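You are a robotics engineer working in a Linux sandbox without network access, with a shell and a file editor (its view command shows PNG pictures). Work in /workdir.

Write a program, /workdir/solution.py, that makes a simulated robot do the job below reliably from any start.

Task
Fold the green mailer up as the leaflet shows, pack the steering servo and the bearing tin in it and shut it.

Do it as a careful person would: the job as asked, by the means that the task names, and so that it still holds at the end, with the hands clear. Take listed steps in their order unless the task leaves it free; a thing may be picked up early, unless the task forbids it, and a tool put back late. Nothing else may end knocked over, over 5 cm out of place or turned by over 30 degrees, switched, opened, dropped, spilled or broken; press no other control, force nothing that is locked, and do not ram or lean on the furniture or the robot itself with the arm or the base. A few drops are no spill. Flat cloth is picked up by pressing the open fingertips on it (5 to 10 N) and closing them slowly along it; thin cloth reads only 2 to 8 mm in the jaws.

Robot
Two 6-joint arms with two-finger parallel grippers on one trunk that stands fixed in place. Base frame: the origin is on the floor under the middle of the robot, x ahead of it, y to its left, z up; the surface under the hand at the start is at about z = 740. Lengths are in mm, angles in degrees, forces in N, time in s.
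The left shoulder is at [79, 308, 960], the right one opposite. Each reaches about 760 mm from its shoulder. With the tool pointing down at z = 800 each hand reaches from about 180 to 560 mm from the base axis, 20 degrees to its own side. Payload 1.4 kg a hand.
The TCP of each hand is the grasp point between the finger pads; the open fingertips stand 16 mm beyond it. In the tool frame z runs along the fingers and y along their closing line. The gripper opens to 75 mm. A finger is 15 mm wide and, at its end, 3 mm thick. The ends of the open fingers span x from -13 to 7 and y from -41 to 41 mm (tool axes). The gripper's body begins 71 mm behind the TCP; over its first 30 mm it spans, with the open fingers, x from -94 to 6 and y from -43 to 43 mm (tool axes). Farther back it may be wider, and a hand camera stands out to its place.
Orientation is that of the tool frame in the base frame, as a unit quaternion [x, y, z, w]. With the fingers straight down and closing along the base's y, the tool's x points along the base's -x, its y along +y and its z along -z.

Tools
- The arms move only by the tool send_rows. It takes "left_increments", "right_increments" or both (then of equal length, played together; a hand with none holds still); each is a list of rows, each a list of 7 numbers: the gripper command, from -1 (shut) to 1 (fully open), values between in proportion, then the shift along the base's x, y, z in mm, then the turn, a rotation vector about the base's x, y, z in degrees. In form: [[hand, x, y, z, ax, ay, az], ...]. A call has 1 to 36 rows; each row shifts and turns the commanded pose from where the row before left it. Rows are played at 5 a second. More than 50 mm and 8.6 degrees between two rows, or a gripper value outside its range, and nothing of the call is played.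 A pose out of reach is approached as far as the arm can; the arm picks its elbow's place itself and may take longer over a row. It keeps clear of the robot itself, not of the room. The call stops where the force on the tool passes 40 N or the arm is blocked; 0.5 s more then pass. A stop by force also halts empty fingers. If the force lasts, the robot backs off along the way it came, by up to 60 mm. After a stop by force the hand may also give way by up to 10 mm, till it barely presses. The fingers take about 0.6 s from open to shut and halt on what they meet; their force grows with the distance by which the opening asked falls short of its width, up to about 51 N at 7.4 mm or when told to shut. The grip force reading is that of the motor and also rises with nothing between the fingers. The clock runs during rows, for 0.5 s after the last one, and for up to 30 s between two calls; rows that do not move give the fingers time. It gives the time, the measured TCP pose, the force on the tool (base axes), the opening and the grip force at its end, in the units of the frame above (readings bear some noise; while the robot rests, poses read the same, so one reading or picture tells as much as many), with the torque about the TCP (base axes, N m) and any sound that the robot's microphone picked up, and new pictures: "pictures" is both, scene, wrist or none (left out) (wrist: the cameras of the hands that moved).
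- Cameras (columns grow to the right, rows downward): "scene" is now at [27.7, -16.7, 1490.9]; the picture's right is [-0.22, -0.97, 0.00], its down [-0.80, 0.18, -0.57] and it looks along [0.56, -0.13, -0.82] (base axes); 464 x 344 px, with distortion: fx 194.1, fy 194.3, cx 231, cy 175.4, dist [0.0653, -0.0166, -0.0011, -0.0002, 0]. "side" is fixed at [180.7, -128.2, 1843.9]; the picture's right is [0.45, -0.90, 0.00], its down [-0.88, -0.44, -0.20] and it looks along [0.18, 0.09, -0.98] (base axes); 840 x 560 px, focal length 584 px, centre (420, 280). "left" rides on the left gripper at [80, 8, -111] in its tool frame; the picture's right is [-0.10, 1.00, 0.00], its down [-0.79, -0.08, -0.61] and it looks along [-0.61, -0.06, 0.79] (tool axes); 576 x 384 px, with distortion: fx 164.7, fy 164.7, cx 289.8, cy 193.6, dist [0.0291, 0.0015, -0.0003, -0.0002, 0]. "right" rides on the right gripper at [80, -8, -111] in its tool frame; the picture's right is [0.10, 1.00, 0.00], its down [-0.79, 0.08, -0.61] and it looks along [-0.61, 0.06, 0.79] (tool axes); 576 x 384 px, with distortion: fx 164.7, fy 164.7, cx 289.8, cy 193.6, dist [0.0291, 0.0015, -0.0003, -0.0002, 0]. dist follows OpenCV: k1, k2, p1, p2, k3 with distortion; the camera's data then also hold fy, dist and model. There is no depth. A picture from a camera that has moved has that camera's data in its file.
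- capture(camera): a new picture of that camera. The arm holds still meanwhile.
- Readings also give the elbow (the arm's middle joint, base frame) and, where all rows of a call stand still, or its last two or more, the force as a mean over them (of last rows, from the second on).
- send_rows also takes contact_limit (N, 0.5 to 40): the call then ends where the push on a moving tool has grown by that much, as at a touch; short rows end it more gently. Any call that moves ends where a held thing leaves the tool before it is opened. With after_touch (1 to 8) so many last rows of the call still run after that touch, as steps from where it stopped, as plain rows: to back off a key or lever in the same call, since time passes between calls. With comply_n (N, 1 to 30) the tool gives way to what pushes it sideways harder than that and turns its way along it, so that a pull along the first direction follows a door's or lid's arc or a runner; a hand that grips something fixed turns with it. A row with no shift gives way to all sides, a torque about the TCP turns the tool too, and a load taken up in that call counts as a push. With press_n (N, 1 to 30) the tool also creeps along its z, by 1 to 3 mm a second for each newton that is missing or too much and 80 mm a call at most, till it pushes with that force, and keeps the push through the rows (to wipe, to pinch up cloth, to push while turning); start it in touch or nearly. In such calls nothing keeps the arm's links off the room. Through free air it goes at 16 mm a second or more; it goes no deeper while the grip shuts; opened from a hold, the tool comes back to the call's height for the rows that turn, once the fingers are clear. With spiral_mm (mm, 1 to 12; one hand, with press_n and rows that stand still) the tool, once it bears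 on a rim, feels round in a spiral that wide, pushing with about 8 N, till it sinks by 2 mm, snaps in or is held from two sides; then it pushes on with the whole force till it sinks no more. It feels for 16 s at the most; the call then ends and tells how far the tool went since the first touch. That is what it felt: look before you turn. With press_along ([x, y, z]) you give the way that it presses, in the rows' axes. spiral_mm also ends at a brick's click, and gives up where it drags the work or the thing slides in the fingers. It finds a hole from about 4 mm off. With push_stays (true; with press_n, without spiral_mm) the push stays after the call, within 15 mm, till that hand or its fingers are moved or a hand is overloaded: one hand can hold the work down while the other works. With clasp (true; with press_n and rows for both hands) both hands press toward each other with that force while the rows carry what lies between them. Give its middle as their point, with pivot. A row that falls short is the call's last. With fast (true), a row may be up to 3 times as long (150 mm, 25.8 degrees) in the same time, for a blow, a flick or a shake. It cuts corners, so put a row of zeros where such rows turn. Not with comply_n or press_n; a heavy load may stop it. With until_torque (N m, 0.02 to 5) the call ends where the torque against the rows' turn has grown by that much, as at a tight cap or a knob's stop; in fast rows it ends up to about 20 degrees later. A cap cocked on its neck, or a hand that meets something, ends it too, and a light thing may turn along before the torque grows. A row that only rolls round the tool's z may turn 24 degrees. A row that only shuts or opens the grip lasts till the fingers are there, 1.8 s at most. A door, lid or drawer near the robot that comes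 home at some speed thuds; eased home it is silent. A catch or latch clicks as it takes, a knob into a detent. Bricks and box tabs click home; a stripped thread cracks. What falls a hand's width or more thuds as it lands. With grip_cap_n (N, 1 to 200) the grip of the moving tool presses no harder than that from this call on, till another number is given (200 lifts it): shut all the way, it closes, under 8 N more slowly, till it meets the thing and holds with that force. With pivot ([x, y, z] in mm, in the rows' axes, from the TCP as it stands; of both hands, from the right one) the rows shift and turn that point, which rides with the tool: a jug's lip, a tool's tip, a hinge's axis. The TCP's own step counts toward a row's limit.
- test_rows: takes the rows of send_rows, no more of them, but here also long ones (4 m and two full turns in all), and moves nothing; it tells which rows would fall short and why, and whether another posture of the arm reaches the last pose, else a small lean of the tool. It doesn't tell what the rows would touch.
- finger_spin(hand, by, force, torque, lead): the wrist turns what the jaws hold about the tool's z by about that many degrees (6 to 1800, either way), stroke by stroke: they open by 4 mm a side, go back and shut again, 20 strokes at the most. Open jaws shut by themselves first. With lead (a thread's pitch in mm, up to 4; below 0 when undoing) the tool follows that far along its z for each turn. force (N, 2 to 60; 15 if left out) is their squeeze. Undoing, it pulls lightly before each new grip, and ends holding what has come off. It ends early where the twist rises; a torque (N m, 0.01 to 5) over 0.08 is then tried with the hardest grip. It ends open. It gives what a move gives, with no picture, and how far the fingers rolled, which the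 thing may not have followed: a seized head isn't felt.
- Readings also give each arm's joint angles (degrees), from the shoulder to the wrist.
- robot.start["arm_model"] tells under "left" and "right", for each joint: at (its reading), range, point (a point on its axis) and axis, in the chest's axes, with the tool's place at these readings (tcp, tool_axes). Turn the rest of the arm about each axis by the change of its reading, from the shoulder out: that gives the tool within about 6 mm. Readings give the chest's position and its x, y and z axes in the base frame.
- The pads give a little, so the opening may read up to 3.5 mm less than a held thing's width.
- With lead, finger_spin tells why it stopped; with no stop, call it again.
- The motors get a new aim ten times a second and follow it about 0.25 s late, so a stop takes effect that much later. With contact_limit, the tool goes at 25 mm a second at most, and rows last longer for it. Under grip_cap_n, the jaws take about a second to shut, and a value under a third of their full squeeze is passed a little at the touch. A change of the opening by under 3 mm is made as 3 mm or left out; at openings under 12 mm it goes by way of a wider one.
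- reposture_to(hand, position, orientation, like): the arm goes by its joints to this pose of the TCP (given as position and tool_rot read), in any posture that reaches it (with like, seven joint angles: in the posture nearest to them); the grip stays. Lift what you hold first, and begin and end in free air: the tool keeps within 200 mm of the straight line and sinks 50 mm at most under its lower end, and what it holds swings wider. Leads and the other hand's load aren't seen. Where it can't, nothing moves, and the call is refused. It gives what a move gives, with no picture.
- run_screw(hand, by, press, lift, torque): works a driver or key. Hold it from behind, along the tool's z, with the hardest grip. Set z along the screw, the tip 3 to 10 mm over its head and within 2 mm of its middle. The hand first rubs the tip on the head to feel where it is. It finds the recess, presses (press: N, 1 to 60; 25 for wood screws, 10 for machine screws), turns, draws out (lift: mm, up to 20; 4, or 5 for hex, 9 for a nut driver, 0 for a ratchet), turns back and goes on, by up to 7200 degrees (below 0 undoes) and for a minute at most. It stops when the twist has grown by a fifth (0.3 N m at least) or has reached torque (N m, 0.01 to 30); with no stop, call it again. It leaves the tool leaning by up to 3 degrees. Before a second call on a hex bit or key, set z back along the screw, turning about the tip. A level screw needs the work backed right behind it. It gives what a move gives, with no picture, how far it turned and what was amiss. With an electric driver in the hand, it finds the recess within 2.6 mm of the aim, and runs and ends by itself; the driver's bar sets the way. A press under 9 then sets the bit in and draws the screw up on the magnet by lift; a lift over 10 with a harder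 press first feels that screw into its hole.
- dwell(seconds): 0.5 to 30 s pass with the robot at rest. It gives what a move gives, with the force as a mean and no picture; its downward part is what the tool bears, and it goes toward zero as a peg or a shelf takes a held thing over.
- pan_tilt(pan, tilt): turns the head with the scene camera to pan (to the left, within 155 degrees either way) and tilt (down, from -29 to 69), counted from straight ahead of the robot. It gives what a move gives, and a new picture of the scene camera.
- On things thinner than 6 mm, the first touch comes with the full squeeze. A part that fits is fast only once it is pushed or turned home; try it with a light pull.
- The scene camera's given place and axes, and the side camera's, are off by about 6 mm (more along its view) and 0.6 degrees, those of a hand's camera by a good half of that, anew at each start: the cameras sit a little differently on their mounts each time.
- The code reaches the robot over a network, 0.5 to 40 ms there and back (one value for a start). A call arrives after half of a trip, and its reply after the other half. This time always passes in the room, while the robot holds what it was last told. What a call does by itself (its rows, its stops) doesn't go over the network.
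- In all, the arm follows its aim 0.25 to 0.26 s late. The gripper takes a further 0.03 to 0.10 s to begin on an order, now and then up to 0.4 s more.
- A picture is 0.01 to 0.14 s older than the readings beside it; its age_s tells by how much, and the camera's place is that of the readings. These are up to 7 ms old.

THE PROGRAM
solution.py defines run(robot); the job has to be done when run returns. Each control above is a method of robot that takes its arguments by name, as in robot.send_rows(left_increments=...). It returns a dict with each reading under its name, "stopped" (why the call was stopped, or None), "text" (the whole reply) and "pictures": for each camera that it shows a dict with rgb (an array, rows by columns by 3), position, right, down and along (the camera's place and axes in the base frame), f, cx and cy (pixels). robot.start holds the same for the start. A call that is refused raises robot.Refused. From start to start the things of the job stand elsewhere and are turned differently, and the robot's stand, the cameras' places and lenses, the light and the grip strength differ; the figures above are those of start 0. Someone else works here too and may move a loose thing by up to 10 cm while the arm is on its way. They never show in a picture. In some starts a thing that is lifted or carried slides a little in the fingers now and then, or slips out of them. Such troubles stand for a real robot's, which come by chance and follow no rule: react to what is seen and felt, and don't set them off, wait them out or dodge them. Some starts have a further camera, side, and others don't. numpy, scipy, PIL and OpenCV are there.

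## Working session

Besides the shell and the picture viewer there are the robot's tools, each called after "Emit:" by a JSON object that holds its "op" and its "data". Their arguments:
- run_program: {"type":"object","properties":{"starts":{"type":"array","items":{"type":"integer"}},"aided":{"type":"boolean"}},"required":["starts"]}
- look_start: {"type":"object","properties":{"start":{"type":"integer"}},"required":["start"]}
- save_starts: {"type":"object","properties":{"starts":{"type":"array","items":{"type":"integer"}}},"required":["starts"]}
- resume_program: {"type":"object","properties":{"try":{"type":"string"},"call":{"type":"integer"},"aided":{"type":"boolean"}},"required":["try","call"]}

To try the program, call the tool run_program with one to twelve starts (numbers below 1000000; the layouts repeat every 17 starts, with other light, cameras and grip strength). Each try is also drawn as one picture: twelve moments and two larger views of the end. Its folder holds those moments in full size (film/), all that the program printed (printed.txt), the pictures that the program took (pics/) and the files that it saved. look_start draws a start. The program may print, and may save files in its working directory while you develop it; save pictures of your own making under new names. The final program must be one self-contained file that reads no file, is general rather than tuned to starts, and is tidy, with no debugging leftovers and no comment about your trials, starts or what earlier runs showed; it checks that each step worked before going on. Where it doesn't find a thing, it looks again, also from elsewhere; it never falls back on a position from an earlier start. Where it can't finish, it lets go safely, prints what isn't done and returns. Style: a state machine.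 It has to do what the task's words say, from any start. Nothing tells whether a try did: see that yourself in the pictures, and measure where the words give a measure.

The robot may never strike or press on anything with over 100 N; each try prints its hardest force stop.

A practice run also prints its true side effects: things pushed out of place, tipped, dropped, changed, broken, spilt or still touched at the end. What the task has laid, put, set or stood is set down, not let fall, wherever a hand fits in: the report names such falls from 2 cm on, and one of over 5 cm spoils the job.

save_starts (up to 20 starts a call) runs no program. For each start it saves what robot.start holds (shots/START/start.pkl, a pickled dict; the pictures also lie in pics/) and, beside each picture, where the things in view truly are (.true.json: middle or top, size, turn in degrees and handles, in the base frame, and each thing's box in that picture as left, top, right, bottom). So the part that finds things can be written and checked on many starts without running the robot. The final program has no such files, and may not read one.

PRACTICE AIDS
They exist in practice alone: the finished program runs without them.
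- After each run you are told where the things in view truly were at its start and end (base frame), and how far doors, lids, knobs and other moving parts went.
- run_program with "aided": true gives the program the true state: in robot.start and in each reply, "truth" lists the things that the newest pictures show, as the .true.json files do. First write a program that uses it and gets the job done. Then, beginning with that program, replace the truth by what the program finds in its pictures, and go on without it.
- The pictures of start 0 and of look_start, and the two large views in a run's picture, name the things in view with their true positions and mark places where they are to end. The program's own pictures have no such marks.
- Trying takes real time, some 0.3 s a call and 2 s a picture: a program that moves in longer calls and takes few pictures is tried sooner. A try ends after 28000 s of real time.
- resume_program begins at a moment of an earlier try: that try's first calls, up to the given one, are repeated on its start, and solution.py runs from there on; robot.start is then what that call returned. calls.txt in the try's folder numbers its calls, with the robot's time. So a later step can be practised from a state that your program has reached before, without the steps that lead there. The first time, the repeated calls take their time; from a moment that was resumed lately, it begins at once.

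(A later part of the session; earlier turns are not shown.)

```bash
cd /workdir; cat src/g_flat.py src/h_fold.py
```

```text
# ------------------------------------------------------------------ steps: getting ready

# Where a hand looks at the blank from: ahead of, outward of and above its middle, and its posture.
LOOKOUTS = [(-40, 60, 150, 0, 0, 30), (-20, -30, 80, 17, 6, 70), (-60, 120, 80, 39, 6, 90),
            (0, 130, 90, 42, 0, 0), (-70, 100, 100, -17, 6, -20), (-70, 0, 80, 6, 39, 30),
            (10, 40, 120, -11, 17, 110), (20, 120, 150, 27, 31, 120), (-30, 70, 70, 11, 11, 50)]


class Layout(Bench):
    """Learning how the arms truly stand, and putting the mailer where it is worked on."""

    def learn(self):
        """Fits the arms' errors and the scene camera to views of the flat blank."""
        self.park(*self.hands)
        self.rig.aim_head(0, 62)
        scene = self.rig.survey()
        blank, match = find_blank(scene)
        if match < 0.6:
            raise Trouble("the flat mailer isn't in sight")
        blank, sightings = track(blank, [scene]), []
        for hand in self.hands:
            hand.errors = ERRORS_EXPECTED.copy()
        for hand in self.hands:
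            self.sight_blank(hand, blank, sightings)
        scene = self.rig.survey()
        later = track(search_place(blank, [scene]), [scene])
        if norm(later.origin - blank.origin) + 2 * abs(later.yaw - blank.yaw) > 4:
            raise Trouble("the mailer has moved")
        mailer, miss = calibrate(self.hands, sightings, blank)
        if miss > 3 or place_camera(mailer, scene, (10, 6, 4, 3, 3), 9, 0.7) is None:
            raise Trouble("the views of the mailer don't agree")
        self.rig.scene_camera = scene.position, scene.axes
        for thing in self.things:
            thing.spot(scene, vec(450, 0), 600, 4)
        self.mailer, self.table = mailer, Table(scene, mailer, self.things)

    def sight_blank(self, hand, blank, sightings):
        estimate, count = calibrate(self.hands, sightings, blank)[0] if sightings else blank, 0
        for ahead, out, up, *lean in LOOKOUTS:
            spot = vec(np.clip(blank.origin[0], 330, 450) + ahead, blank.origin[1] + hand.side * out, TABLE + up)
            way = Way(spot, posture(hand.side, *lean), 75)
            if not hand.reaches([way], 10):
                continue
            self.go(hand, way, Way(rows=2), pace=45)
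            view = self.rig.look(hand)
            view.position = blank.to_world(estimate.to_own(view.position))
            view.axes = blank.axes @ estimate.axes.T @ view.axes
            covariance = place_camera(blank, view, (28, 20, 14, 10, 6, 4, 3, 3), 15, 4)
            if covariance is not None:
                sightings.append((hand, hand.angles, view, covariance))
                count += 1
                if count == 2:
                    estimate, _ = calibrate(self.hands, sightings, blank)
        self.park(hand)
        if count < 5:
            raise Trouble(f"the {hand.hand} camera had too few good views of the mailer")

    def work_place(self, yaw, ahead, depth):
        """The mailer before the robot at that yaw: on the table, and depth short of what stands behind it."""
        x = min(max(ahead, self.table.near + 65), self.table.far - depth)
        return Mailer([x, 0, self.mailer.origin[2]], yaw, self.mailer.angles)

    def sideways(self):
        """Where the blank is to lie for its first creases, as far as there is room to turn it there."""
        m = self.mailer
        by = wrap((0 if m.axes[1, 1] > 0 else 180) - m.yaw)
        swept = max(np.vstack(m.moved(0, 0, share * by).outlines())[:, 0].max() for share in np.linspace(0, 1, 10))
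        return self.work_place(m.yaw + by, 355, swept - m.origin[0] + 20)

    def slide(self):
        """Drags the flat blank under a fingertip."""
        m = self.mailer
        hand, way = self.left if m.origin[1] > 0 else self.right, self.sideways().origin - m.origin
        spot = m.origin + vec(np.clip(300 - m.origin[0], -30, 40), 0, CARD)
        self.press(hand, spot, posture(hand.side, 20, 15, 70), 9)
        self.go(hand, Way(push=9 * (0.55 * unit(way) - EZ), rows=2), Way(spot + 1.2 * way + 8 * unit(way)), Way(rows=1), pace=10)
        self.mailer = m.moved(*way[:2], 0)
        self.lift_off(hand, 60)

    def spin(self):
        """Pins the flat blank in its middle and pushes it round by the edge of a side flap."""
        m, goal = self.mailer, self.sideways()
        by, flap = goal.yaw - m.yaw, np.sign(goal.axes[0, 0])
        pusher = self.right if by > 0 else self.left
        pin, edge = self.other(pusher), -flap * np.sign(by)

        def way(angle, gap=0):
            turned = m.moved(0, 0, angle)
            spot, normal = turned.to_world([180 * flap, 49.8 * edge, 0]), edge * turned.axes[:, 1]
            tool = posture(pusher.side, 8, np.interp(spot[0], [330, 400, 550], [-5, 0, 33]), 80)
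            tip = spot + normal * (stand_off(tool, normal) + gap) + stand_off(tool, EZ) * EZ
            return Way(tip, tool, push=-2 * EZ - 2.5 * normal * (gap == 0), rows=1)

        self.press(pin, m.origin + CARD * EZ, posture(pin.side, 35, 15, 90), 5)
        first = way(0, 12)
        self.approach(pusher, first.tip + 70 * EZ, first.tool, 0)
        self.descend(pusher, first.tip + 6 * EZ, first.tool, 20)
        self.go(pusher, first._replace(rows=3), *map(way, np.linspace(0, by, int(abs(by) / 3) + 3)), Way(rows=2))
        self.mailer = m.moved(0, 0, by)
        self.go(pusher, Way(way(by, 10).tip + 10 * EZ, push=RELAXED, rows=3))
        self.lift_off(pin, 60)

    def shift(self, goal):
        """Moves the mailer by its upright front wall."""
        m = self.mailer
        by, way = wrap(goal.yaw - m.yaw), goal.origin - m.origin
        hand = self.lid_side() if abs(m.axes[1, 1]) > 0.4 else self.left if m.origin[1] > -20 else self.right
        tool = self.over_front(hand, 12)
        grip = m.to_own(self.grip_front(hand, 22 * hand.side, 18, tool, opening=30, cap=25))
        poses = [m.moved(*share * way[:2], share * by) for share in np.linspace(0, 1, int(max(abs(by) / 4, norm(way) / 12)) + 3)]
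        self.go(hand, *[Way(pose.to_world(grip), pose.axes @ m.axes.T @ tool, rows=1) for pose in poses], Way(rows=2))
        self.rig.settle([hand], 3)
        self.mailer = poses[-1]
        self.release_front(hand)

    def over_front(self, hand, slope):
        """Tool axes that straddle the front wall, the fingers sloping away from the shoulder."""
        along = toward(self.mailer.axes[:, 0], self.mailer.origin - hand.points[0])
        return frame(along * np.tan(np.radians(slope)) - EZ, -along)


# ------------------------------------------------------------------ steps: folding
# A crease holds stiffly till it cracks, and then springs back by about two fifths. So each one is
# cracked first, then folded far beyond its angle and held there for a while.

class Folding(Layout):
    """The front and back walls, the ears and the rolled side walls."""

    def crack_front(self):
        """Pinches the front wall between its edge and the base, and rocks the hand to bend it up."""
        m, hand = self.mailer, self.lid_side()
        x, axis, inward = -35 * np.sign(m.axes[0, 0]), -m.axes[:, 0], m.axes[:, 1]

        def pinch(angle, gap=0):
            heel = m.to_world([x, np.interp(angle, [12, 25], [-49, -52]), 2.5])
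            edge = m.copy(front=angle).point("front", x, -113 - gap)
            return (heel + edge) / 2, frame(toward(np.cross(axis, edge - heel), -EZ), x * m.axes[:, 0]), (heel - edge) / 2

        def rocked(angle):
            tip, tool, to_heel = pinch(angle)
            lift = np.interp(angle, [0, 17, 25, 35], [0, 6, 5, 2.5])
            push = load(-(22 + lift) * EZ, to_heel) + load(lift * turn(axis, angle) @ EZ + 5 * inward, -to_heel)
            return Way(tip, tool, push=push, rows=1)

        tip, tool, to_heel = pinch(0, 6)
        self.approach(hand, tip + 70 * EZ, tool, 70)
        self.confirm(hand)
        self.descend(hand, tip + 8 * EZ, tool, 20)
        self.go(hand, Way(tip, rows=2), Way(push=load(-7 * EZ, 0.3 * to_heel)), Way(rows=1))
        tip, tool, to_heel = pinch(0)
        self.go(hand, Way(tip, tool, 58, rows=4), Way(rows=2), Way(push=load(-22 * EZ, 0.8 * to_heel) + load(5 * inward), rows=4), grip_cap_n=5)
        self.go(hand, Way(opening=45, rows=1), Way(rows=3), *map(rocked, range(2, 41, 4)), grip_cap_n=15)
        self.go(hand, Way(opening=72, push=RELAXED, rows=4), Way(hand.aimed()[0] + 60 * EZ), grip_cap_n=FULL_GRIP)
        m.angles["front"] = 10

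    def fold_front(self):
        m, holder = self.mailer, self.lid_side()
        hand, x = self.other(holder), 40 * np.sign(m.axes[0, 0])
        tool = self.lean(hand, 40, 0, 0)
        self.press(holder, m.to_world([0, 40, CARD]), self.lean(holder, 35, 10, 30), 15)
        self.approach(hand, m.to_world([x, -151, 90]), tool, 0)
        self.descend(hand, m.to_world([x, -125, 6]), tool, 40)
        self.go(hand, Way(m.to_world([x, -98, 4]), rows=4), Way(rows=1))
        self.go(hand, *[self.behind("front", a, "front", x, -100, tool) for a in np.linspace(15, 148, 30)], Way(rows=2))
        self.rig.wait(20)
        m.angles["front"] = 85
        self.go(hand, *[self.behind("front", a, "front", x, -100, tool, 0) for a in range(140, 59, -8)], Way(m.to_world([x, -110, 90])))
        self.lift_off(holder, 80)

    def crack_back(self):
        """Holds the back wall down and tips the base up by the front wall."""
        m, holder = self.mailer, self.lid_side()
        hand = self.other(holder)
        tool = self.over_front(hand, 0)
        self.press(holder, m.to_world([0, 88, CARD]), self.lean(holder, 48, 9, -8), 18)
        grip = self.grip_front(hand, -24 * np.sign(m.axes[0, 0]), 26, tool, check=False)
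        way = self.tipping("back", grip, tool, 0.42)
        self.go(hand, *[way(a, np.interp(a, [0, 16, 28], [0, 3.5, 1.2])) for a in np.arange(2, 41, 2.5)], Way(rows=2))
        self.rig.wait(5)
        self.go(hand, *[way(a, 0) for a in np.linspace(36, 20, 5)], Way(opening=30, rows=3))
        tip, tool = hand.aimed()
        self.rig.move({hand: [hand.eased(tip + 45 * EZ - 15 * m.axes[:, 1], tool)],
                       holder: [Way(push=RELAXED, rows=4), Way(m.to_world([0, 110, 70]))]})
        self.cracked.add("back")

    def raise_back(self):
        """Holds the base down, which lifts the cracked lid, and raises the lid from under its far end."""
        m, hand = self.mailer, self.lid_side()
        holder, far = self.other(hand), np.sign(m.axes[0, 0])

        def way(angle, effort=1):
            return self.behind("back", angle, "tuck", 10 * far, 232, self.lean(hand, np.interp(angle, [25, 70], [50, 55]), 10, 0), effort)

        self.cracked.discard("back")
        self.press(holder, m.to_world([15 * far, 22, CARD]), self.lean(holder, 15, 5, 0), 15)
        self.approach(hand, m.to_world([-15 * far, 295, 70]), way(0).tool, 0)
        self.go(hand, Way(m.to_world([-15 * far, 290, 10])), Way(rows=1))
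        self.rig.settle([hand])
        self.go(hand, Way(m.to_world([-15 * far, 285, 5])), Way(m.to_world([10 * far, 238, 5]), rows=5), Way(rows=1))
        self.go(hand, *map(way, range(9, 73, 3)), Way(rows=2))
        self.rig.wait(10)
        m.angles["back"] = 34
        self.go(hand, *[way(a, 0) for a in range(67, 26, -5)], Way(m.to_world([-15 * far, 290, 100])))
        self.lift_off(holder, 100)

    def fold_back(self):
        m, hand, holder = self.mailer, self.left, self.right

        def way(angle, effort=1, gap=0):
            tool = self.lean(hand, 60, np.interp(angle, [40, 90], [8.6, -5.2]), np.interp(angle, [40, 80, 140], [-15, -8, -42]))
            pushing = self.behind("back", angle, "lid", np.interp(angle, [65, 100], [-100, -50]), 172, tool, effort, gap)
            down = -m.copy(back=angle).placements()["back"][0][:, 1]
            return pushing._replace(push=pushing.push + 0.5 * norm(pushing.push) * down)

        start, out = min(m.angles["back"], 65), self.outward(hand)
        self.press(holder, m.to_world([112, -25, CARD]), self.lean(holder, 50, 6, -5), 21)
        first = way(start - 10, 0, 4)
        self.approach(hand, first.tip + 70 * out + 15 * EZ, first.tool, 0)
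        self.go(hand, Way(first.tip, rows=5), *map(way, np.arange(start - 6, 151, 4)), Way(rows=2))
        self.rig.wait(20)
        m.angles["back"] = 85
        self.go(hand, *[way(a, 0) for a in range(144, 69, -6)], Way(way(72).tip + 90 * out + 10 * EZ))
        self.lift_off(holder, 50)

    def fold_ears(self, hand, walls):
        m, holder, s, out = self.mailer, self.other(hand), -hand.side, 45 * self.outward(hand)

        def way(wall, angle, effort=1, gap=0):
            name, y, leans = (wall + "_ear" + hand.mark, *((72, [-20, 5, 17]) if wall == "back" else (-72, [22, 0, -12])))
            tool = self.lean(hand, np.interp(angle, [30, 90], [28, 36]), np.interp(angle, [20, 90, 135], leans), -78)
            return self.behind(name, angle, name, 125 * s, y, tool, effort, gap)

        self.press(holder, m.to_world([-20 * s, 10, CARD]), self.lean(holder, 35, 12, 88), 15)
        for wall in walls:
            first = way(wall, 0, 0, 9)
            if wall == walls[0]:
                self.approach(hand, first.tip + 1.3 * out + 50 * EZ, first.tool, 0)
            self.descend(hand, first.tip + out, first.tool, 10)
            self.go(hand, Way(first.tip, rows=4), Way(rows=1), *[way(wall, a) for a in range(0, 139, 6)], Way(rows=2))
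            self.rig.wait(12)
            m.angles[wall + "_ear" + hand.mark] = 84
            self.go(hand, *[way(wall, a, 0) for a in range(130, 59, -10)], Way(way(wall, 60).tip + 1.3 * out + 10 * EZ))
        self.lift_off(holder, 8)

    def make_side(self, hand):
        """Raises a side wall, rolls it over the ears and clicks its tabs into the base."""
        holder, outer = self.other(hand), "outer" + hand.mark
        tool, cracked = self.lean(holder, 30, 6, 90), self.mailer.angles[outer] > 9
        if not cracked:
            self.press(hand, self.mailer.to_world([-128 * hand.side, -10, CARD]), self.lean(hand, 50, 36, -27), 12)
        grip = self.grip_front(holder, 47 * hand.side, 20, tool, upright=True, check=cracked)
        if not cracked:
            self.crack_side(hand, self.tipping(outer, grip, tool, 0.8))
        self.go(holder, Way(push=-8 * EZ), Way(rows=1))
        self.observe([hand])
        if self.mailer.angles[outer] < 6:
            raise Trouble(f"the {hand.hand} side flap still lies flat")
        if self.mailer.angles["back"] < 82:
            self.right_back(hand)
        self.roll_side(hand)
        self.click_side(hand)
        self.release_front(holder)

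    def crack_side(self, hand, way):
        """Tips the box by its front wall while the hand holds its side flap down."""
        m, tipper, s = self.mailer, self.other(hand), -hand.side
        self.go(tipper, *[way(a, np.interp(a, [0, 16, 28], [0, 3, 2])) for a in np.arange(2, 48, 2.5)], Way(rows=2))
        self.rig.wait(6)
        self.go(tipper, *[way(a, 0) for a in np.linspace(43, 24, 5)])
        self.go(hand, Way(push=RELAXED, rows=4), Way(m.to_world([130 * s, -14, 28]), rows=3), Way(rows=1),
                Way(m.to_world([165 * s, -30, 60]), rows=3), Way(m.to_world([220 * s, -10, 110])))
        self.go(tipper, *[way(a, 0) for a in np.linspace(20, 0, 6)])
        m.angles["outer" + hand.mark] = 14

    def right_back(self, hand):
        """Pushes the back wall upright by a wing, so that the side wall can roll over its ear."""
        m, out, tool = self.mailer, self.outward(hand), self.lean(hand, 55, -5, -10)

        def way(angle, effort, gap=0):
            return self.behind("back", angle, "wing" + hand.mark, -103 * hand.side, 168, tool, effort, gap)

        first = way(min(m.angles["back"], 76) - 6, 0, 3)
        self.approach(hand, first.tip + 60 * out, tool, 0)
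        self.go(hand, Way(first.tip, rows=4), *[way(a, 0.3) for a in range(72, 93, 4)], Way(rows=2))
        m.angles["back"] = 86
        self.go(hand, *[way(a, 0) for a in range(88, 75, -4)], Way(way(76, 0).tip + 90 * out))

    def roll_side(self, hand):
        """One finger carries the flap's end up, over and down; the other comes down outside the wall."""
        m, s, out = self.mailer, -hand.side, self.outward(hand)
        outer, top, inner = [name + hand.mark for name in ("outer", "top", "inner")]

        def way(a):
            rolled = m.copy(**{outer: min(a, 91), top: np.clip(a - 91, 0, 90), inner: max(a - 181, 0)})
            tool = self.lean(hand, np.interp(a, [30, 90, 165, 200, 240], [50, 42, 35, 15, 0]),
                             np.interp(a, [25, 70], [8, 30]), np.interp(a, [90, 200], [-10, 0]))
            normal, across = rolled.normal(inner), toward(tool[:, 1], out)
            pad = rolled.point(inner, 197 * s, -8) - normal * (6 * abs(tool[:, 0] @ normal) + max(0, -3 * across @ normal))
            pad[2] = max(pad[2] - np.interp(a, [215, 240, 255], [0, 4, 0]), TABLE + 6 + stand_off(tool, EZ))
            room = (92.2 + np.interp(a, [180, 215, 245, 270], [14, 8, 6, 0]) - s * m.to_own(pad)[0]) / (across @ out)
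            opening = np.interp(a, [45, 95], [0, 72]) if a < 150 else np.clip(room, 0, 72)
            force = np.interp(a, [10, 90, 112, 125, 180], [0.3, 1, 3.5, 1.8, 2.5]) * normal
            if a > 181:
                force = np.interp(a, [180, 200, 215, 240], [2.5, 4, 2.5, 0]) * normal * EZ
            return Way(pad + across * opening / 2, tool, opening, force, rows=1)

        start = min(m.angles[outer], 60)
        first = way(start - 7)
        self.approach(hand, first.tip + 50 * out + 70 * EZ, first.tool, first.opening)
        self.go(hand, Way(first.tip + 45 * out + 4 * EZ), Way(first.tip + 38 * out, rows=2))
        self.go(hand, Way(first.tip, rows=5), Way(rows=1))
        for angles in (np.linspace(start - 3, 90, 22), np.linspace(95, 165, 15), np.linspace(169, 200, 9), np.linspace(206, 245, 8)):
            self.go(hand, *map(way, angles), Way(rows=2))
        m.angles.update({outer: 89, top: 80, inner: 99})

    def click_side(self, hand):
        """Squeezes the double wall, then slides down it with an ever lighter grip till its tabs click."""
        m, tool = self.mailer, self.lean(hand, 0, 30, 0)

        def astride(width, height, opening, push=0):
            return Way(m.to_world([-hand.side * (92.2 - width / 2), -8, height]), tool, opening, -push * EZ, rows=2)

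        self.rig.heard = ""
        self.go(hand, astride(28, 22, 28), astride(20, 18, 20), astride(10, 18, 0), Way(rows=7), grip_cap_n=FULL_GRIP)
        for lower, grip in enumerate((10, 6, 4, 2.5, 1.5)):
            if self.rig.heard.count("click") >= 2:
                break
            self.go(hand, astride(10, 17 - lower, 0, grip), Way(rows=3), grip_cap_n=grip)
        if "click" in self.rig.heard:
            self.locked.add(hand)
        self.go(hand, astride(10, 22, 0), astride(10, 24, 35), Way(rows=2))
        clear = hand.aimed()[0] + 62 * EZ - 15 * m.axes[:, 1]
        self.go(hand, Way(clear), Way(clear + 110 * self.outward(hand) + 18 * EZ, self.lean(hand, 15, 15, 0)), grip_cap_n=FULL_GRIP)
```

```bash
cd /workdir; cat src/i_lid.py src/j_pack.py src/k_job.py src/z_run.py
```

```text
# ------------------------------------------------------------------ steps: the lid

TUCK_FOLD = 122  # how far the tuck flap is bent while the lid comes down


def cradle(mailer, flap, x, y, tool, gap):
    """A waypoint with one finger on the outer face of a flap of the lid and the other gap behind the lid."""
    normal, lid = mailer.normal(flap), mailer.normal("lid")
    across = toward(tool[:, 1], -lid)
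    pad = mailer.point(flap, x, y) - normal * (6 * abs(tool[:, 0] @ normal) + max(0, -3 * across @ normal))
    opening = min(60, ((pad - mailer.point("lid", 0, 113)) @ lid + gap + 6 * abs(tool[:, 0] @ lid)) / -(across @ lid))
    return Way(pad + across * opening / 2, tool, opening, rows=1)


class Closing(Folding):
    """The wings, the tuck flap and the lid."""

    def fold_wing(self, hand):
        """Pinches a wing against the lid."""
        m, holder, out = self.mailer, self.other(hand), self.outward(hand)
        wing, tool = "wing" + hand.mark, self.lean(hand, 58, 0, 90)

        def way(angle, effort=1):
            folded = m.copy(**{wing: angle})
            force = effort * np.interp(angle, [0, 15, 30, 110, 130], [0, 4, 2, 3, 0]) * folded.normal(wing)
            gap = np.interp(angle, [0, 85, 110, 130], [45, 20, 10, 0])
            return cradle(folded, wing, -115 * hand.side, 174, tool, gap)._replace(push=force)

        self.press(holder, m.to_world([0, -8, CARD]), self.lean(holder, 30, 10, 90), 15)
        first = way(-14, 0)
        self.approach(hand, first.tip + 70 * out + vec(-40, 0, 20), tool, first.opening)
        self.go(hand, Way(first.tip + 50 * out), Way(first.tip, rows=4), Way(rows=1))
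        for angles in (range(-8, 41, 4), range(46, 107, 6), np.linspace(111, 151, 9)):
            self.go(hand, *map(way, angles), Way(rows=2))
        self.rig.wait(15)
        m.angles[wing] = 87
        self.go(hand, *[way(a, 0) for a in range(143, 69, -12)], Way(way(71).tip + 70 * out + 10 * EZ))
        self.go(holder, Way(push=RELAXED, rows=3), Way(m.to_world([0, -33, 80])))

    def beside_lid(self, hand, angle):
        """Tool axes for reaching in from the side to the lid's end, rolled by that angle with the lid."""
        return turn(self.mailer.axes[:, 0], angle) @ self.lean(hand, 53, 0, 90)

    def crack_tuck(self):
        """Takes the tuck flap by its faces and twists it forward."""
        m, hand, holder = self.mailer, self.right, self.left

        def way(angle, effort=1):
            bent = m.copy(lid=m.angles["lid"] + effort * np.interp(angle, [0, 15, 40, 80], [0, 2, -2, -8]), tuck=angle)
            tool = self.beside_lid(hand, bent.angles["back"] - 90 + bent.angles["lid"] + angle)
            push = np.interp(angle, [0, 15, 80], [0, 1.5, 3]) * m.axes[:, 1] - np.interp(angle, [0, 8], [0, 3]) * EZ
            return Way(bent.point("tuck", 48, 250, CARD / 2), tool, push=effort * push, rows=1)

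        self.grip_front(holder, -53, 20, self.lean(holder, 27, 0, 90), opening=25)
        self.go(holder, Way(push=-5 * EZ), Way(rows=1))
        first = way(m.angles["tuck"], 0)
        self.approach(hand, first.tip + 80 * self.outward(hand) + vec(-40, 0, 35), first.tool, 40)
        self.go(hand, Way(first.tip - 40 * first.tool[:, 2]), Way(first.tip, rows=4), Way(opening=0, rows=2), Way(rows=3))
        if not 1 < hand.width < 9:
            raise Trouble("the tuck flap isn't in the jaws")
        self.go(hand, *map(way, np.arange(m.angles["tuck"] + 4, 79, 4)), Way(rows=2))
        self.rig.wait(6)
        last, m.angles["tuck"] = way(42, 0), 38
        self.go(hand, *[way(a, 0) for a in (64, 57, 49, 42)], Way(opening=25, rows=2), Way(last.tip - 55 * last.tool[:, 2]))
        self.release_front(holder)

    def shut(self):
        """One hand bends the tuck flap in, the other takes it over and lowers the lid, the first presses it home."""
        self.fork_tuck(self.right)
        self.lower_lid(self.left)
        self.press_lid(self.right, self.left)

    def fork_tuck(self, hand):
        """Bends the tuck flap down with one finger on its face and the other before its edge."""
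        m = self.mailer
        lid, start = m.angles["lid"], m.angles["tuck"]

        def way(angle, lower, force, slack):
            bent, lag = m.copy(lid=lid + lower, tuck=angle), np.interp(angle, [40, 90, TUCK_FOLD], [62, 66, 80])
            tool, flap = self.beside_lid(hand, m.angles["back"] - 90 + lid + lower + angle - lag), bent.placements()["tuck"][0]
            opening = 23 * np.sin(np.radians(lag)) + 3 * np.cos(np.radians(lag)) + slack
            pad = bent.point("tuck", -42 * hand.side, 247.5) - flap[:, 2] * 6 * abs(tool[:, 0] @ flap[:, 2])
            push = force * unit(np.interp(angle, [80, 115], [0.15, 0.3]) * m.axes[:, 1] - EZ)
            return Way(pad + toward(tool[:, 1], flap[:, 1]) * opening / 2, tool, opening, push, rows=1)

        def bending(angle):
            lower = np.interp(angle - start, [0, 8, 60], [2, 6, 5])
            return way(angle, lower, np.interp(angle - start, [0, 10, 36, 62, 84], [1, 2.5, 3.4, 3.8, 4.6]), 1.5)

        first = way(start, 0, 0, 9)
        up = toward(unit(np.cross(m.axes[:, 0], first.tool[:, 1])), EZ)
        self.approach(hand, first.tip + 35 * up + 90 * self.outward(hand), first.tool, first.opening)
        self.confirm(hand)
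        self.go(hand, Way(first.tip + 35 * up), Way(first.tip + 8 * up, rows=4), Way(rows=1))
        self.rig.settle([hand])
        for angles in np.array_split(np.linspace(start, TUCK_FOLD, 22), 5):
            self.go(hand, *map(bending, angles), Way(rows=2))
        m.angles.update(tuck=TUCK_FOLD, lid=lid + 5)

    def lower_lid(self, hand):
        """Takes the bent flap and the lid between the fingers and carries them down till the flap is in the box."""
        m, helper, out = self.mailer, self.other(hand), self.outward(hand)

        def way(lid):
            lowered = m.copy(lid=lid)
            push = np.interp(lid, [3, 15, 25], [0, 1, 0]) * lowered.normal("lid") - np.interp(lid, [18, 35, 55], [6, 3, 2]) * EZ
            return cradle(lowered, "tuck", -45 * hand.side, 253, self.beside_lid(hand, 0.87 * lid - 22), 0)._replace(push=push)

        first = way(m.angles["lid"])
        up = toward(unit(np.cross(m.axes[:, 0], first.tool[:, 1])), EZ)
        self.approach(hand, first.tip + 70 * out + 45 * up, first.tool, first.opening + 24)
        self.go(hand, Way(first.tip + 10 * out + 36 * up), Way(first.tip, rows=4), Way(rows=1))
        self.rig.settle([hand])
        self.go(hand, Way(opening=first.opening, rows=4), Way(push=-3 * EZ, rows=2))
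        (tip, tool), normal = helper.aimed(), m.normal("tuck")
        self.go(helper, Way(push=RELAXED, rows=2), Way(tip - 18 * normal, rows=3),
                Way(tip - 40 * normal - 110 * out, turn(m.axes[:, 0], -30) @ tool))
        for angles in (np.linspace(m.angles["lid"] + 6, 30, 8), np.linspace(34, 54, 6), np.linspace(57, 68, 4)):
            self.go(hand, *map(way, angles), Way(rows=2))
        m.angles["lid"] = 68

    def press_lid(self, hand, carrier=None):
        """Presses the lid down flat; a hand that carries it lets go once it is held."""
        m, tool, start = self.mailer, self.lean(hand, 50, 0, 90), self.mailer.angles["lid"]

        def way(angle, effort):
            return self.behind("lid", angle, "lid", -35 * hand.side, 180, tool, effort)

        first = way(start - 8, 0)
        self.go(hand, Way(first.tip + 60 * self.outward(hand) + 50 * EZ, tool, 0), Way(first.tip, rows=4), way(start - 4, 1), way(start, 1), Way(rows=1))
        if carrier:
            (tip, axes), out = carrier.aimed(), self.outward(carrier)
            self.go(carrier, Way(opening=carrier.opening + 12, push=RELAXED, rows=3),
                    Way(tip + 45 * out - 10 * axes[:, 2], opening=carrier.opening + 16, rows=5),
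                    Way(tip + 110 * out - 10 * axes[:, 2] + 20 * EZ, turn(m.axes[:, 0], -15) @ axes))
        self.go(hand, *[way(a, 2) for a in np.linspace(start + 2, 90, 8)], Way(push=-10 * EZ), Way(rows=2))
        self.rig.wait(15)
        m.angles.update(lid=90, tuck=90)
        self.lift_off(hand, 60)


# ------------------------------------------------------------------ steps: the things

class Packing(Closing):
    """Finding the things, putting them out of the way, and putting them in the box."""

    def seek(self, thing):
        """Looks over the table with the scene camera, then with each hand's."""
        self.park(*self.hands)
        if thing.spot(self.rig.survey(), vec(450, 0), 600, 4):
            return
        for hand in self.hands:
            for x, y in ((380, 400), (450, 260), (300, 230)):
                self.go(hand, hand.eased(vec(x, y * hand.side, TABLE + 200), posture(hand.side, 10, 0, 30), 0), Way(rows=2), pace=40)
                if thing.spot(self.rig.look(hand), vec(x + 100, (y - 100) * hand.side), 250, 3):
                    return
            self.park(hand)
        raise Trouble(f"the {thing.name} isn't in sight")

    def grasp_on(self, hand, thing):
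        """The best waypoint for taking the thing across its width, the fingers sloping by 35 degrees."""
        ways = [turn(EZ, thing.yaw + a) @ EX for a in (range(0, 360, 15) if thing.round else (0, 180))]
        away = (thing.place - self.mailer.origin) / max(norm(thing.place - self.mailer.origin), 1)
        near = np.interp(norm(thing.place - self.mailer.origin), [200, 350], [1.5, 0.2])
        for way in sorted(ways, key=lambda way: way @ (near * away - EX)):
            grasp = Way(thing.place + 2 * way + 6 * EZ, frame(0.7 * way - EZ, -way), 70)
            if hand.reaches([grasp, grasp._replace(tip=grasp.tip + 80 * EZ)], 8):
                return grasp
        raise Trouble(f"the {thing.name} is out of reach")

    def pick(self, thing):
        """Looks at the thing from just above till it lies as aimed at, and takes it. Gives the hand."""
        hand = self.left if thing.place[1] > self.mailer.origin[1] else self.right
        grasp = self.grasp_on(hand, thing)
        self.approach(hand, grasp.tip + 90 * EZ, grasp.tool, grasp.opening)
        for _ in range(5):
            self.go(hand, Way(grasp.tip + 42 * EZ, grasp.tool), Way(rows=1))
            self.rig.settle([hand])
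            view, aimed = self.rig.look(hand), grasp
            if not (thing.spot(view, thing.place, 130, 2) and thing.spot(view, thing.place, 10, 1)):
                raise Trouble(f"the {thing.name} isn't where it was seen")
            grasp = self.grasp_on(hand, thing)
            if norm(grasp.tip - aimed.tip) < 6 and norm(to_rotvec(grasp.tool @ aimed.tool.T)) < 16:
                break
        else:
            raise Trouble(f"the {thing.name} doesn't lie still")
        self.go(hand, Way(grasp.tip + 24 * EZ, grasp.tool, rows=3), Way(grasp.tip, rows=4), Way(rows=1))
        self.load = hand, thing, grasp
        self.carry(Way(opening=0, rows=2), Way(rows=5), grip_cap_n=20)
        return hand

    def carry(self, *ways, **options):
        """Moves the hand that holds a thing and checks that it still does."""
        hand, thing, _ = self.load
        self.go(hand, *ways, **options)
        if not thing.width - 12 < hand.width < thing.width + 14:
            self.load, thing.place = None, None
            raise Trouble(f"the {thing.name} isn't in the jaws")

    def set_down(self, tip):
        """Lowers the held thing onto what lies under it, lets go and rises."""
        hand, thing, _ = self.load
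        self.carry(Way(tip, rows=4), Way(push=-4 * EZ), Way(rows=1))
        self.load, thing.place = None, vec(*tip[:2], TABLE)
        thing.yaw = np.degrees(np.arctan2(*hand.aimed()[1][1::-1, 0]))
        self.go(hand, Way(opening=hand.width + 10, push=RELAXED, rows=2), Way(rows=2))
        self.go(hand, Way(tip + 30 * EZ), Way(tip + 75 * EZ), grip_cap_n=FULL_GRIP)

    def clear(self, thing):
        """Carries a thing, just over the table, to a free place at the side."""
        hand = self.pick(thing)
        grid, room = self.table.grid, self.table.room
        astray = np.maximum(0, 70 - room) * 10 + np.maximum(0, 430 - hand.side * grid[..., 1]) * 3
        astray += 0.3 * norm(grid - vec(390, 440 * hand.side, TABLE), axis=2) + 3 * np.maximum(0, abs(grid[..., 0] - 390) - 70)
        spot = grid[np.unravel_index(astray.argmin(), astray.shape)] + 6 * EZ
        self.carry(Way(hand.aimed()[0] + 12 * EZ, rows=3), Way(spot + 12 * EZ, posture(hand.side, 0, 35, 0)), Way(rows=1))
        self.set_down(spot)

    def is_packed(self, thing):
        return len(self.locked) == 2 and thing.place is not None and (abs(self.mailer.to_own(thing.place)[:2]) < (80, 52)).all()

    def pack(self, thing):
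        m, hand = self.mailer, self.pick(thing)
        s, taken = -hand.side, [m.to_own(other.place)[0] for other in self.things if self.is_packed(other)]
        x, steep = 28 * (-np.sign(taken[0]) if taken else s), self.lean(hand, 0, 27, 0)
        beside, over, spot = m.to_world([190 * s, -25, 92]), m.to_world([x, -25, 92]), m.to_world([x, 4, 9])
        tip, _ = hand.aimed()
        rise = 14 if s * m.to_own(tip)[0] > 190 else 86
        self.carry(Way(tip + rise * EZ, rows=4), Way(vec(*beside[:2], tip[2] + rise), self.lean(hand, 0, 35, 0)))
        self.carry(Way(beside, steep), Way(rows=1))
        self.confirm(hand)
        self.carry(Way(over), Way(spot + 70 * EZ, self.lean(hand, -4, 35, 0)), Way(spot + 18 * EZ), Way(rows=1))
        self.rig.settle([hand], 2.5)
        self.set_down(spot)
        self.go(hand, Way(over, steep), Way(beside))

    def put_back(self):
        """Sets a held thing down where it was taken from."""
        hand, _, grasp = self.load
        tip, _ = hand.aimed()
        self.carry(Way(vec(*tip[:2], TABLE + 92)), Way(vec(*grasp.tip[:2], TABLE + 92)), Way(grasp.tip + 20 * EZ, grasp.tool))
        self.set_down(grasp.tip)


# ------------------------------------------------------------------ the state machine

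class Job(Packing):
    """Each state is a method with its arguments. INSPECT picks the next step from what it sees;
    a step leads back to INSPECT, or to RECOVER if it meets with trouble."""

    TRIES = {"learn": 4, "slide": 10, "spin": 5, "crack_front": 8, "shift": 10, "seek": 8, "inspect": 150, "recover": 25}

    def __init__(self, robot):
        super().__init__(robot)
        self.cracked, self.locked, self.load = set(), set(), None
        self.tries, self.last_seen = Counter(), None
        self.state = ("learn",)

    def run(self):
        while self.state[0] not in ("done", "give_up"):
            self.state = self.step(*self.state)

    def step(self, name, *arguments):
        key = (name, *[a for a in arguments if isinstance(a, (Hand, Thing))])
        self.tries[key] += 1
        if self.tries[key] > self.TRIES.get(name, 4):
            return "give_up", name
        try:
            return getattr(self, name)(*arguments) or ("inspect",)
        except (Trouble, self.rig.robot.Refused) as trouble:
            print(f"{name}: {trouble}")
            return ("recover",)

    def recover(self):
        """Lets go, gets the hands clear and finds the mailer again from afar."""
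        if self.load:
            self.put_back()
        self.rig.move({hand: [Way(push=RELAXED), Way(opening=min(hand.width + 14, 75) if hand.width > 1 else 0, rows=3)]
                       for hand in self.hands}, grip_cap_n=FULL_GRIP)
        self.park(*self.hands)
        if self.table is None:
            return ("learn",)
        self.mailer = search_place(self.mailer, [self.rig.survey()])
        return ("inspect",)

    def inspect(self):
        scene = self.observe(self.hands, *[self.last_seen] if self.last_seen else [])
        self.last_seen = self.mailer.copy()
        if self.mailer.angles["lid"] < 20:
            for thing in filter(self.is_packed, self.things):
                thing.spot(scene, self.mailer.origin, 75, 2, 0.2)
        return self.next_flat() or self.next_wall() or self.next_lid() or ("done",)

    def off(self, goal, distance, angle):
        return norm(goal.origin - self.mailer.origin) > distance or abs(wrap(goal.yaw - self.mailer.yaw)) > angle

    def short_of(self, crease, good, enough, *key):
        """Whether a crease needs more folding: below good at first, below enough after two tries."""
        return self.mailer.angles[crease] < (good if self.tries[key] < 2 else enough)

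    def next_flat(self):
        """The steps for which the mailer lies sideways."""
        angles = self.mailer.angles
        if angles["back"] > 22:
            return None
        for thing in self.things:
            if thing.place is None:
                return "seek", thing
            if abs(thing.place[1]) < 375:
                return "clear", thing
        goal = self.sideways()
        if angles["front"] < 45 and self.off(goal, 20, 180):
            return ("slide",)
        if angles["front"] < 45 and self.off(goal, np.inf, 7):
            return ("spin",)
        if angles["front"] < 6:
            return ("crack_front",)
        if self.short_of("front", 78, 70, "fold_front"):
            return ("fold_front",)
        if "back" in self.cracked:
            return ("raise_back",)
        return ("shift", goal) if self.off(goal, 30, 10) else ("crack_back",)

    def next_wall(self):
        """The steps that make the box, with its lid at the back."""
        angles = self.mailer.angles
        self.locked = {hand for hand in self.locked if angles["outer" + hand.mark] > 75}
        if len(self.locked) == 2:
            return None
        bare = all(angles[name] < 45 for name in CREASES if "ear" in name)
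        if bare and self.short_of("back", 78, 68, "fold_back"):
            goal = self.work_place(-90, 355, 245)
            return ("shift", goal) if self.off(goal, 18, 6) else ("fold_back",)
        goal = self.work_place(-90, 400, 170)
        if self.off(goal, 15, 5):
            return "shift", goal
        open_sides = [hand for hand in (self.right, self.left) if hand not in self.locked]
        for hand in open_sides:
            walls = [wall for wall in ("back", "front") if self.short_of(f"{wall}_ear{hand.mark}", 68, 55, "fold_ears", hand)]
            if walls:
                return "fold_ears", hand, walls
        return "make_side", open_sides[0]

    def next_lid(self):
        """Packing and shutting."""
        angles = self.mailer.angles
        if angles["lid"] > 55:
            return ("press_lid", self.right) if angles["lid"] < 85 else None
        goal = self.work_place(-90, 400, 170)
        if self.off(goal, 20, 6):
            return "shift", goal
        for hand in (self.right, self.left):
            if self.short_of("wing" + hand.mark, 80, 70, "fold_wing", hand):
                return "fold_wing", hand
        for thing in self.things:
            if thing.place is None:
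                return "seek", thing
            if not self.is_packed(thing):
                return "pack", thing
        return ("crack_tuck",) if angles["tuck"] < 28 else ("shut",)


def run(robot):
    Job(robot).run()
```

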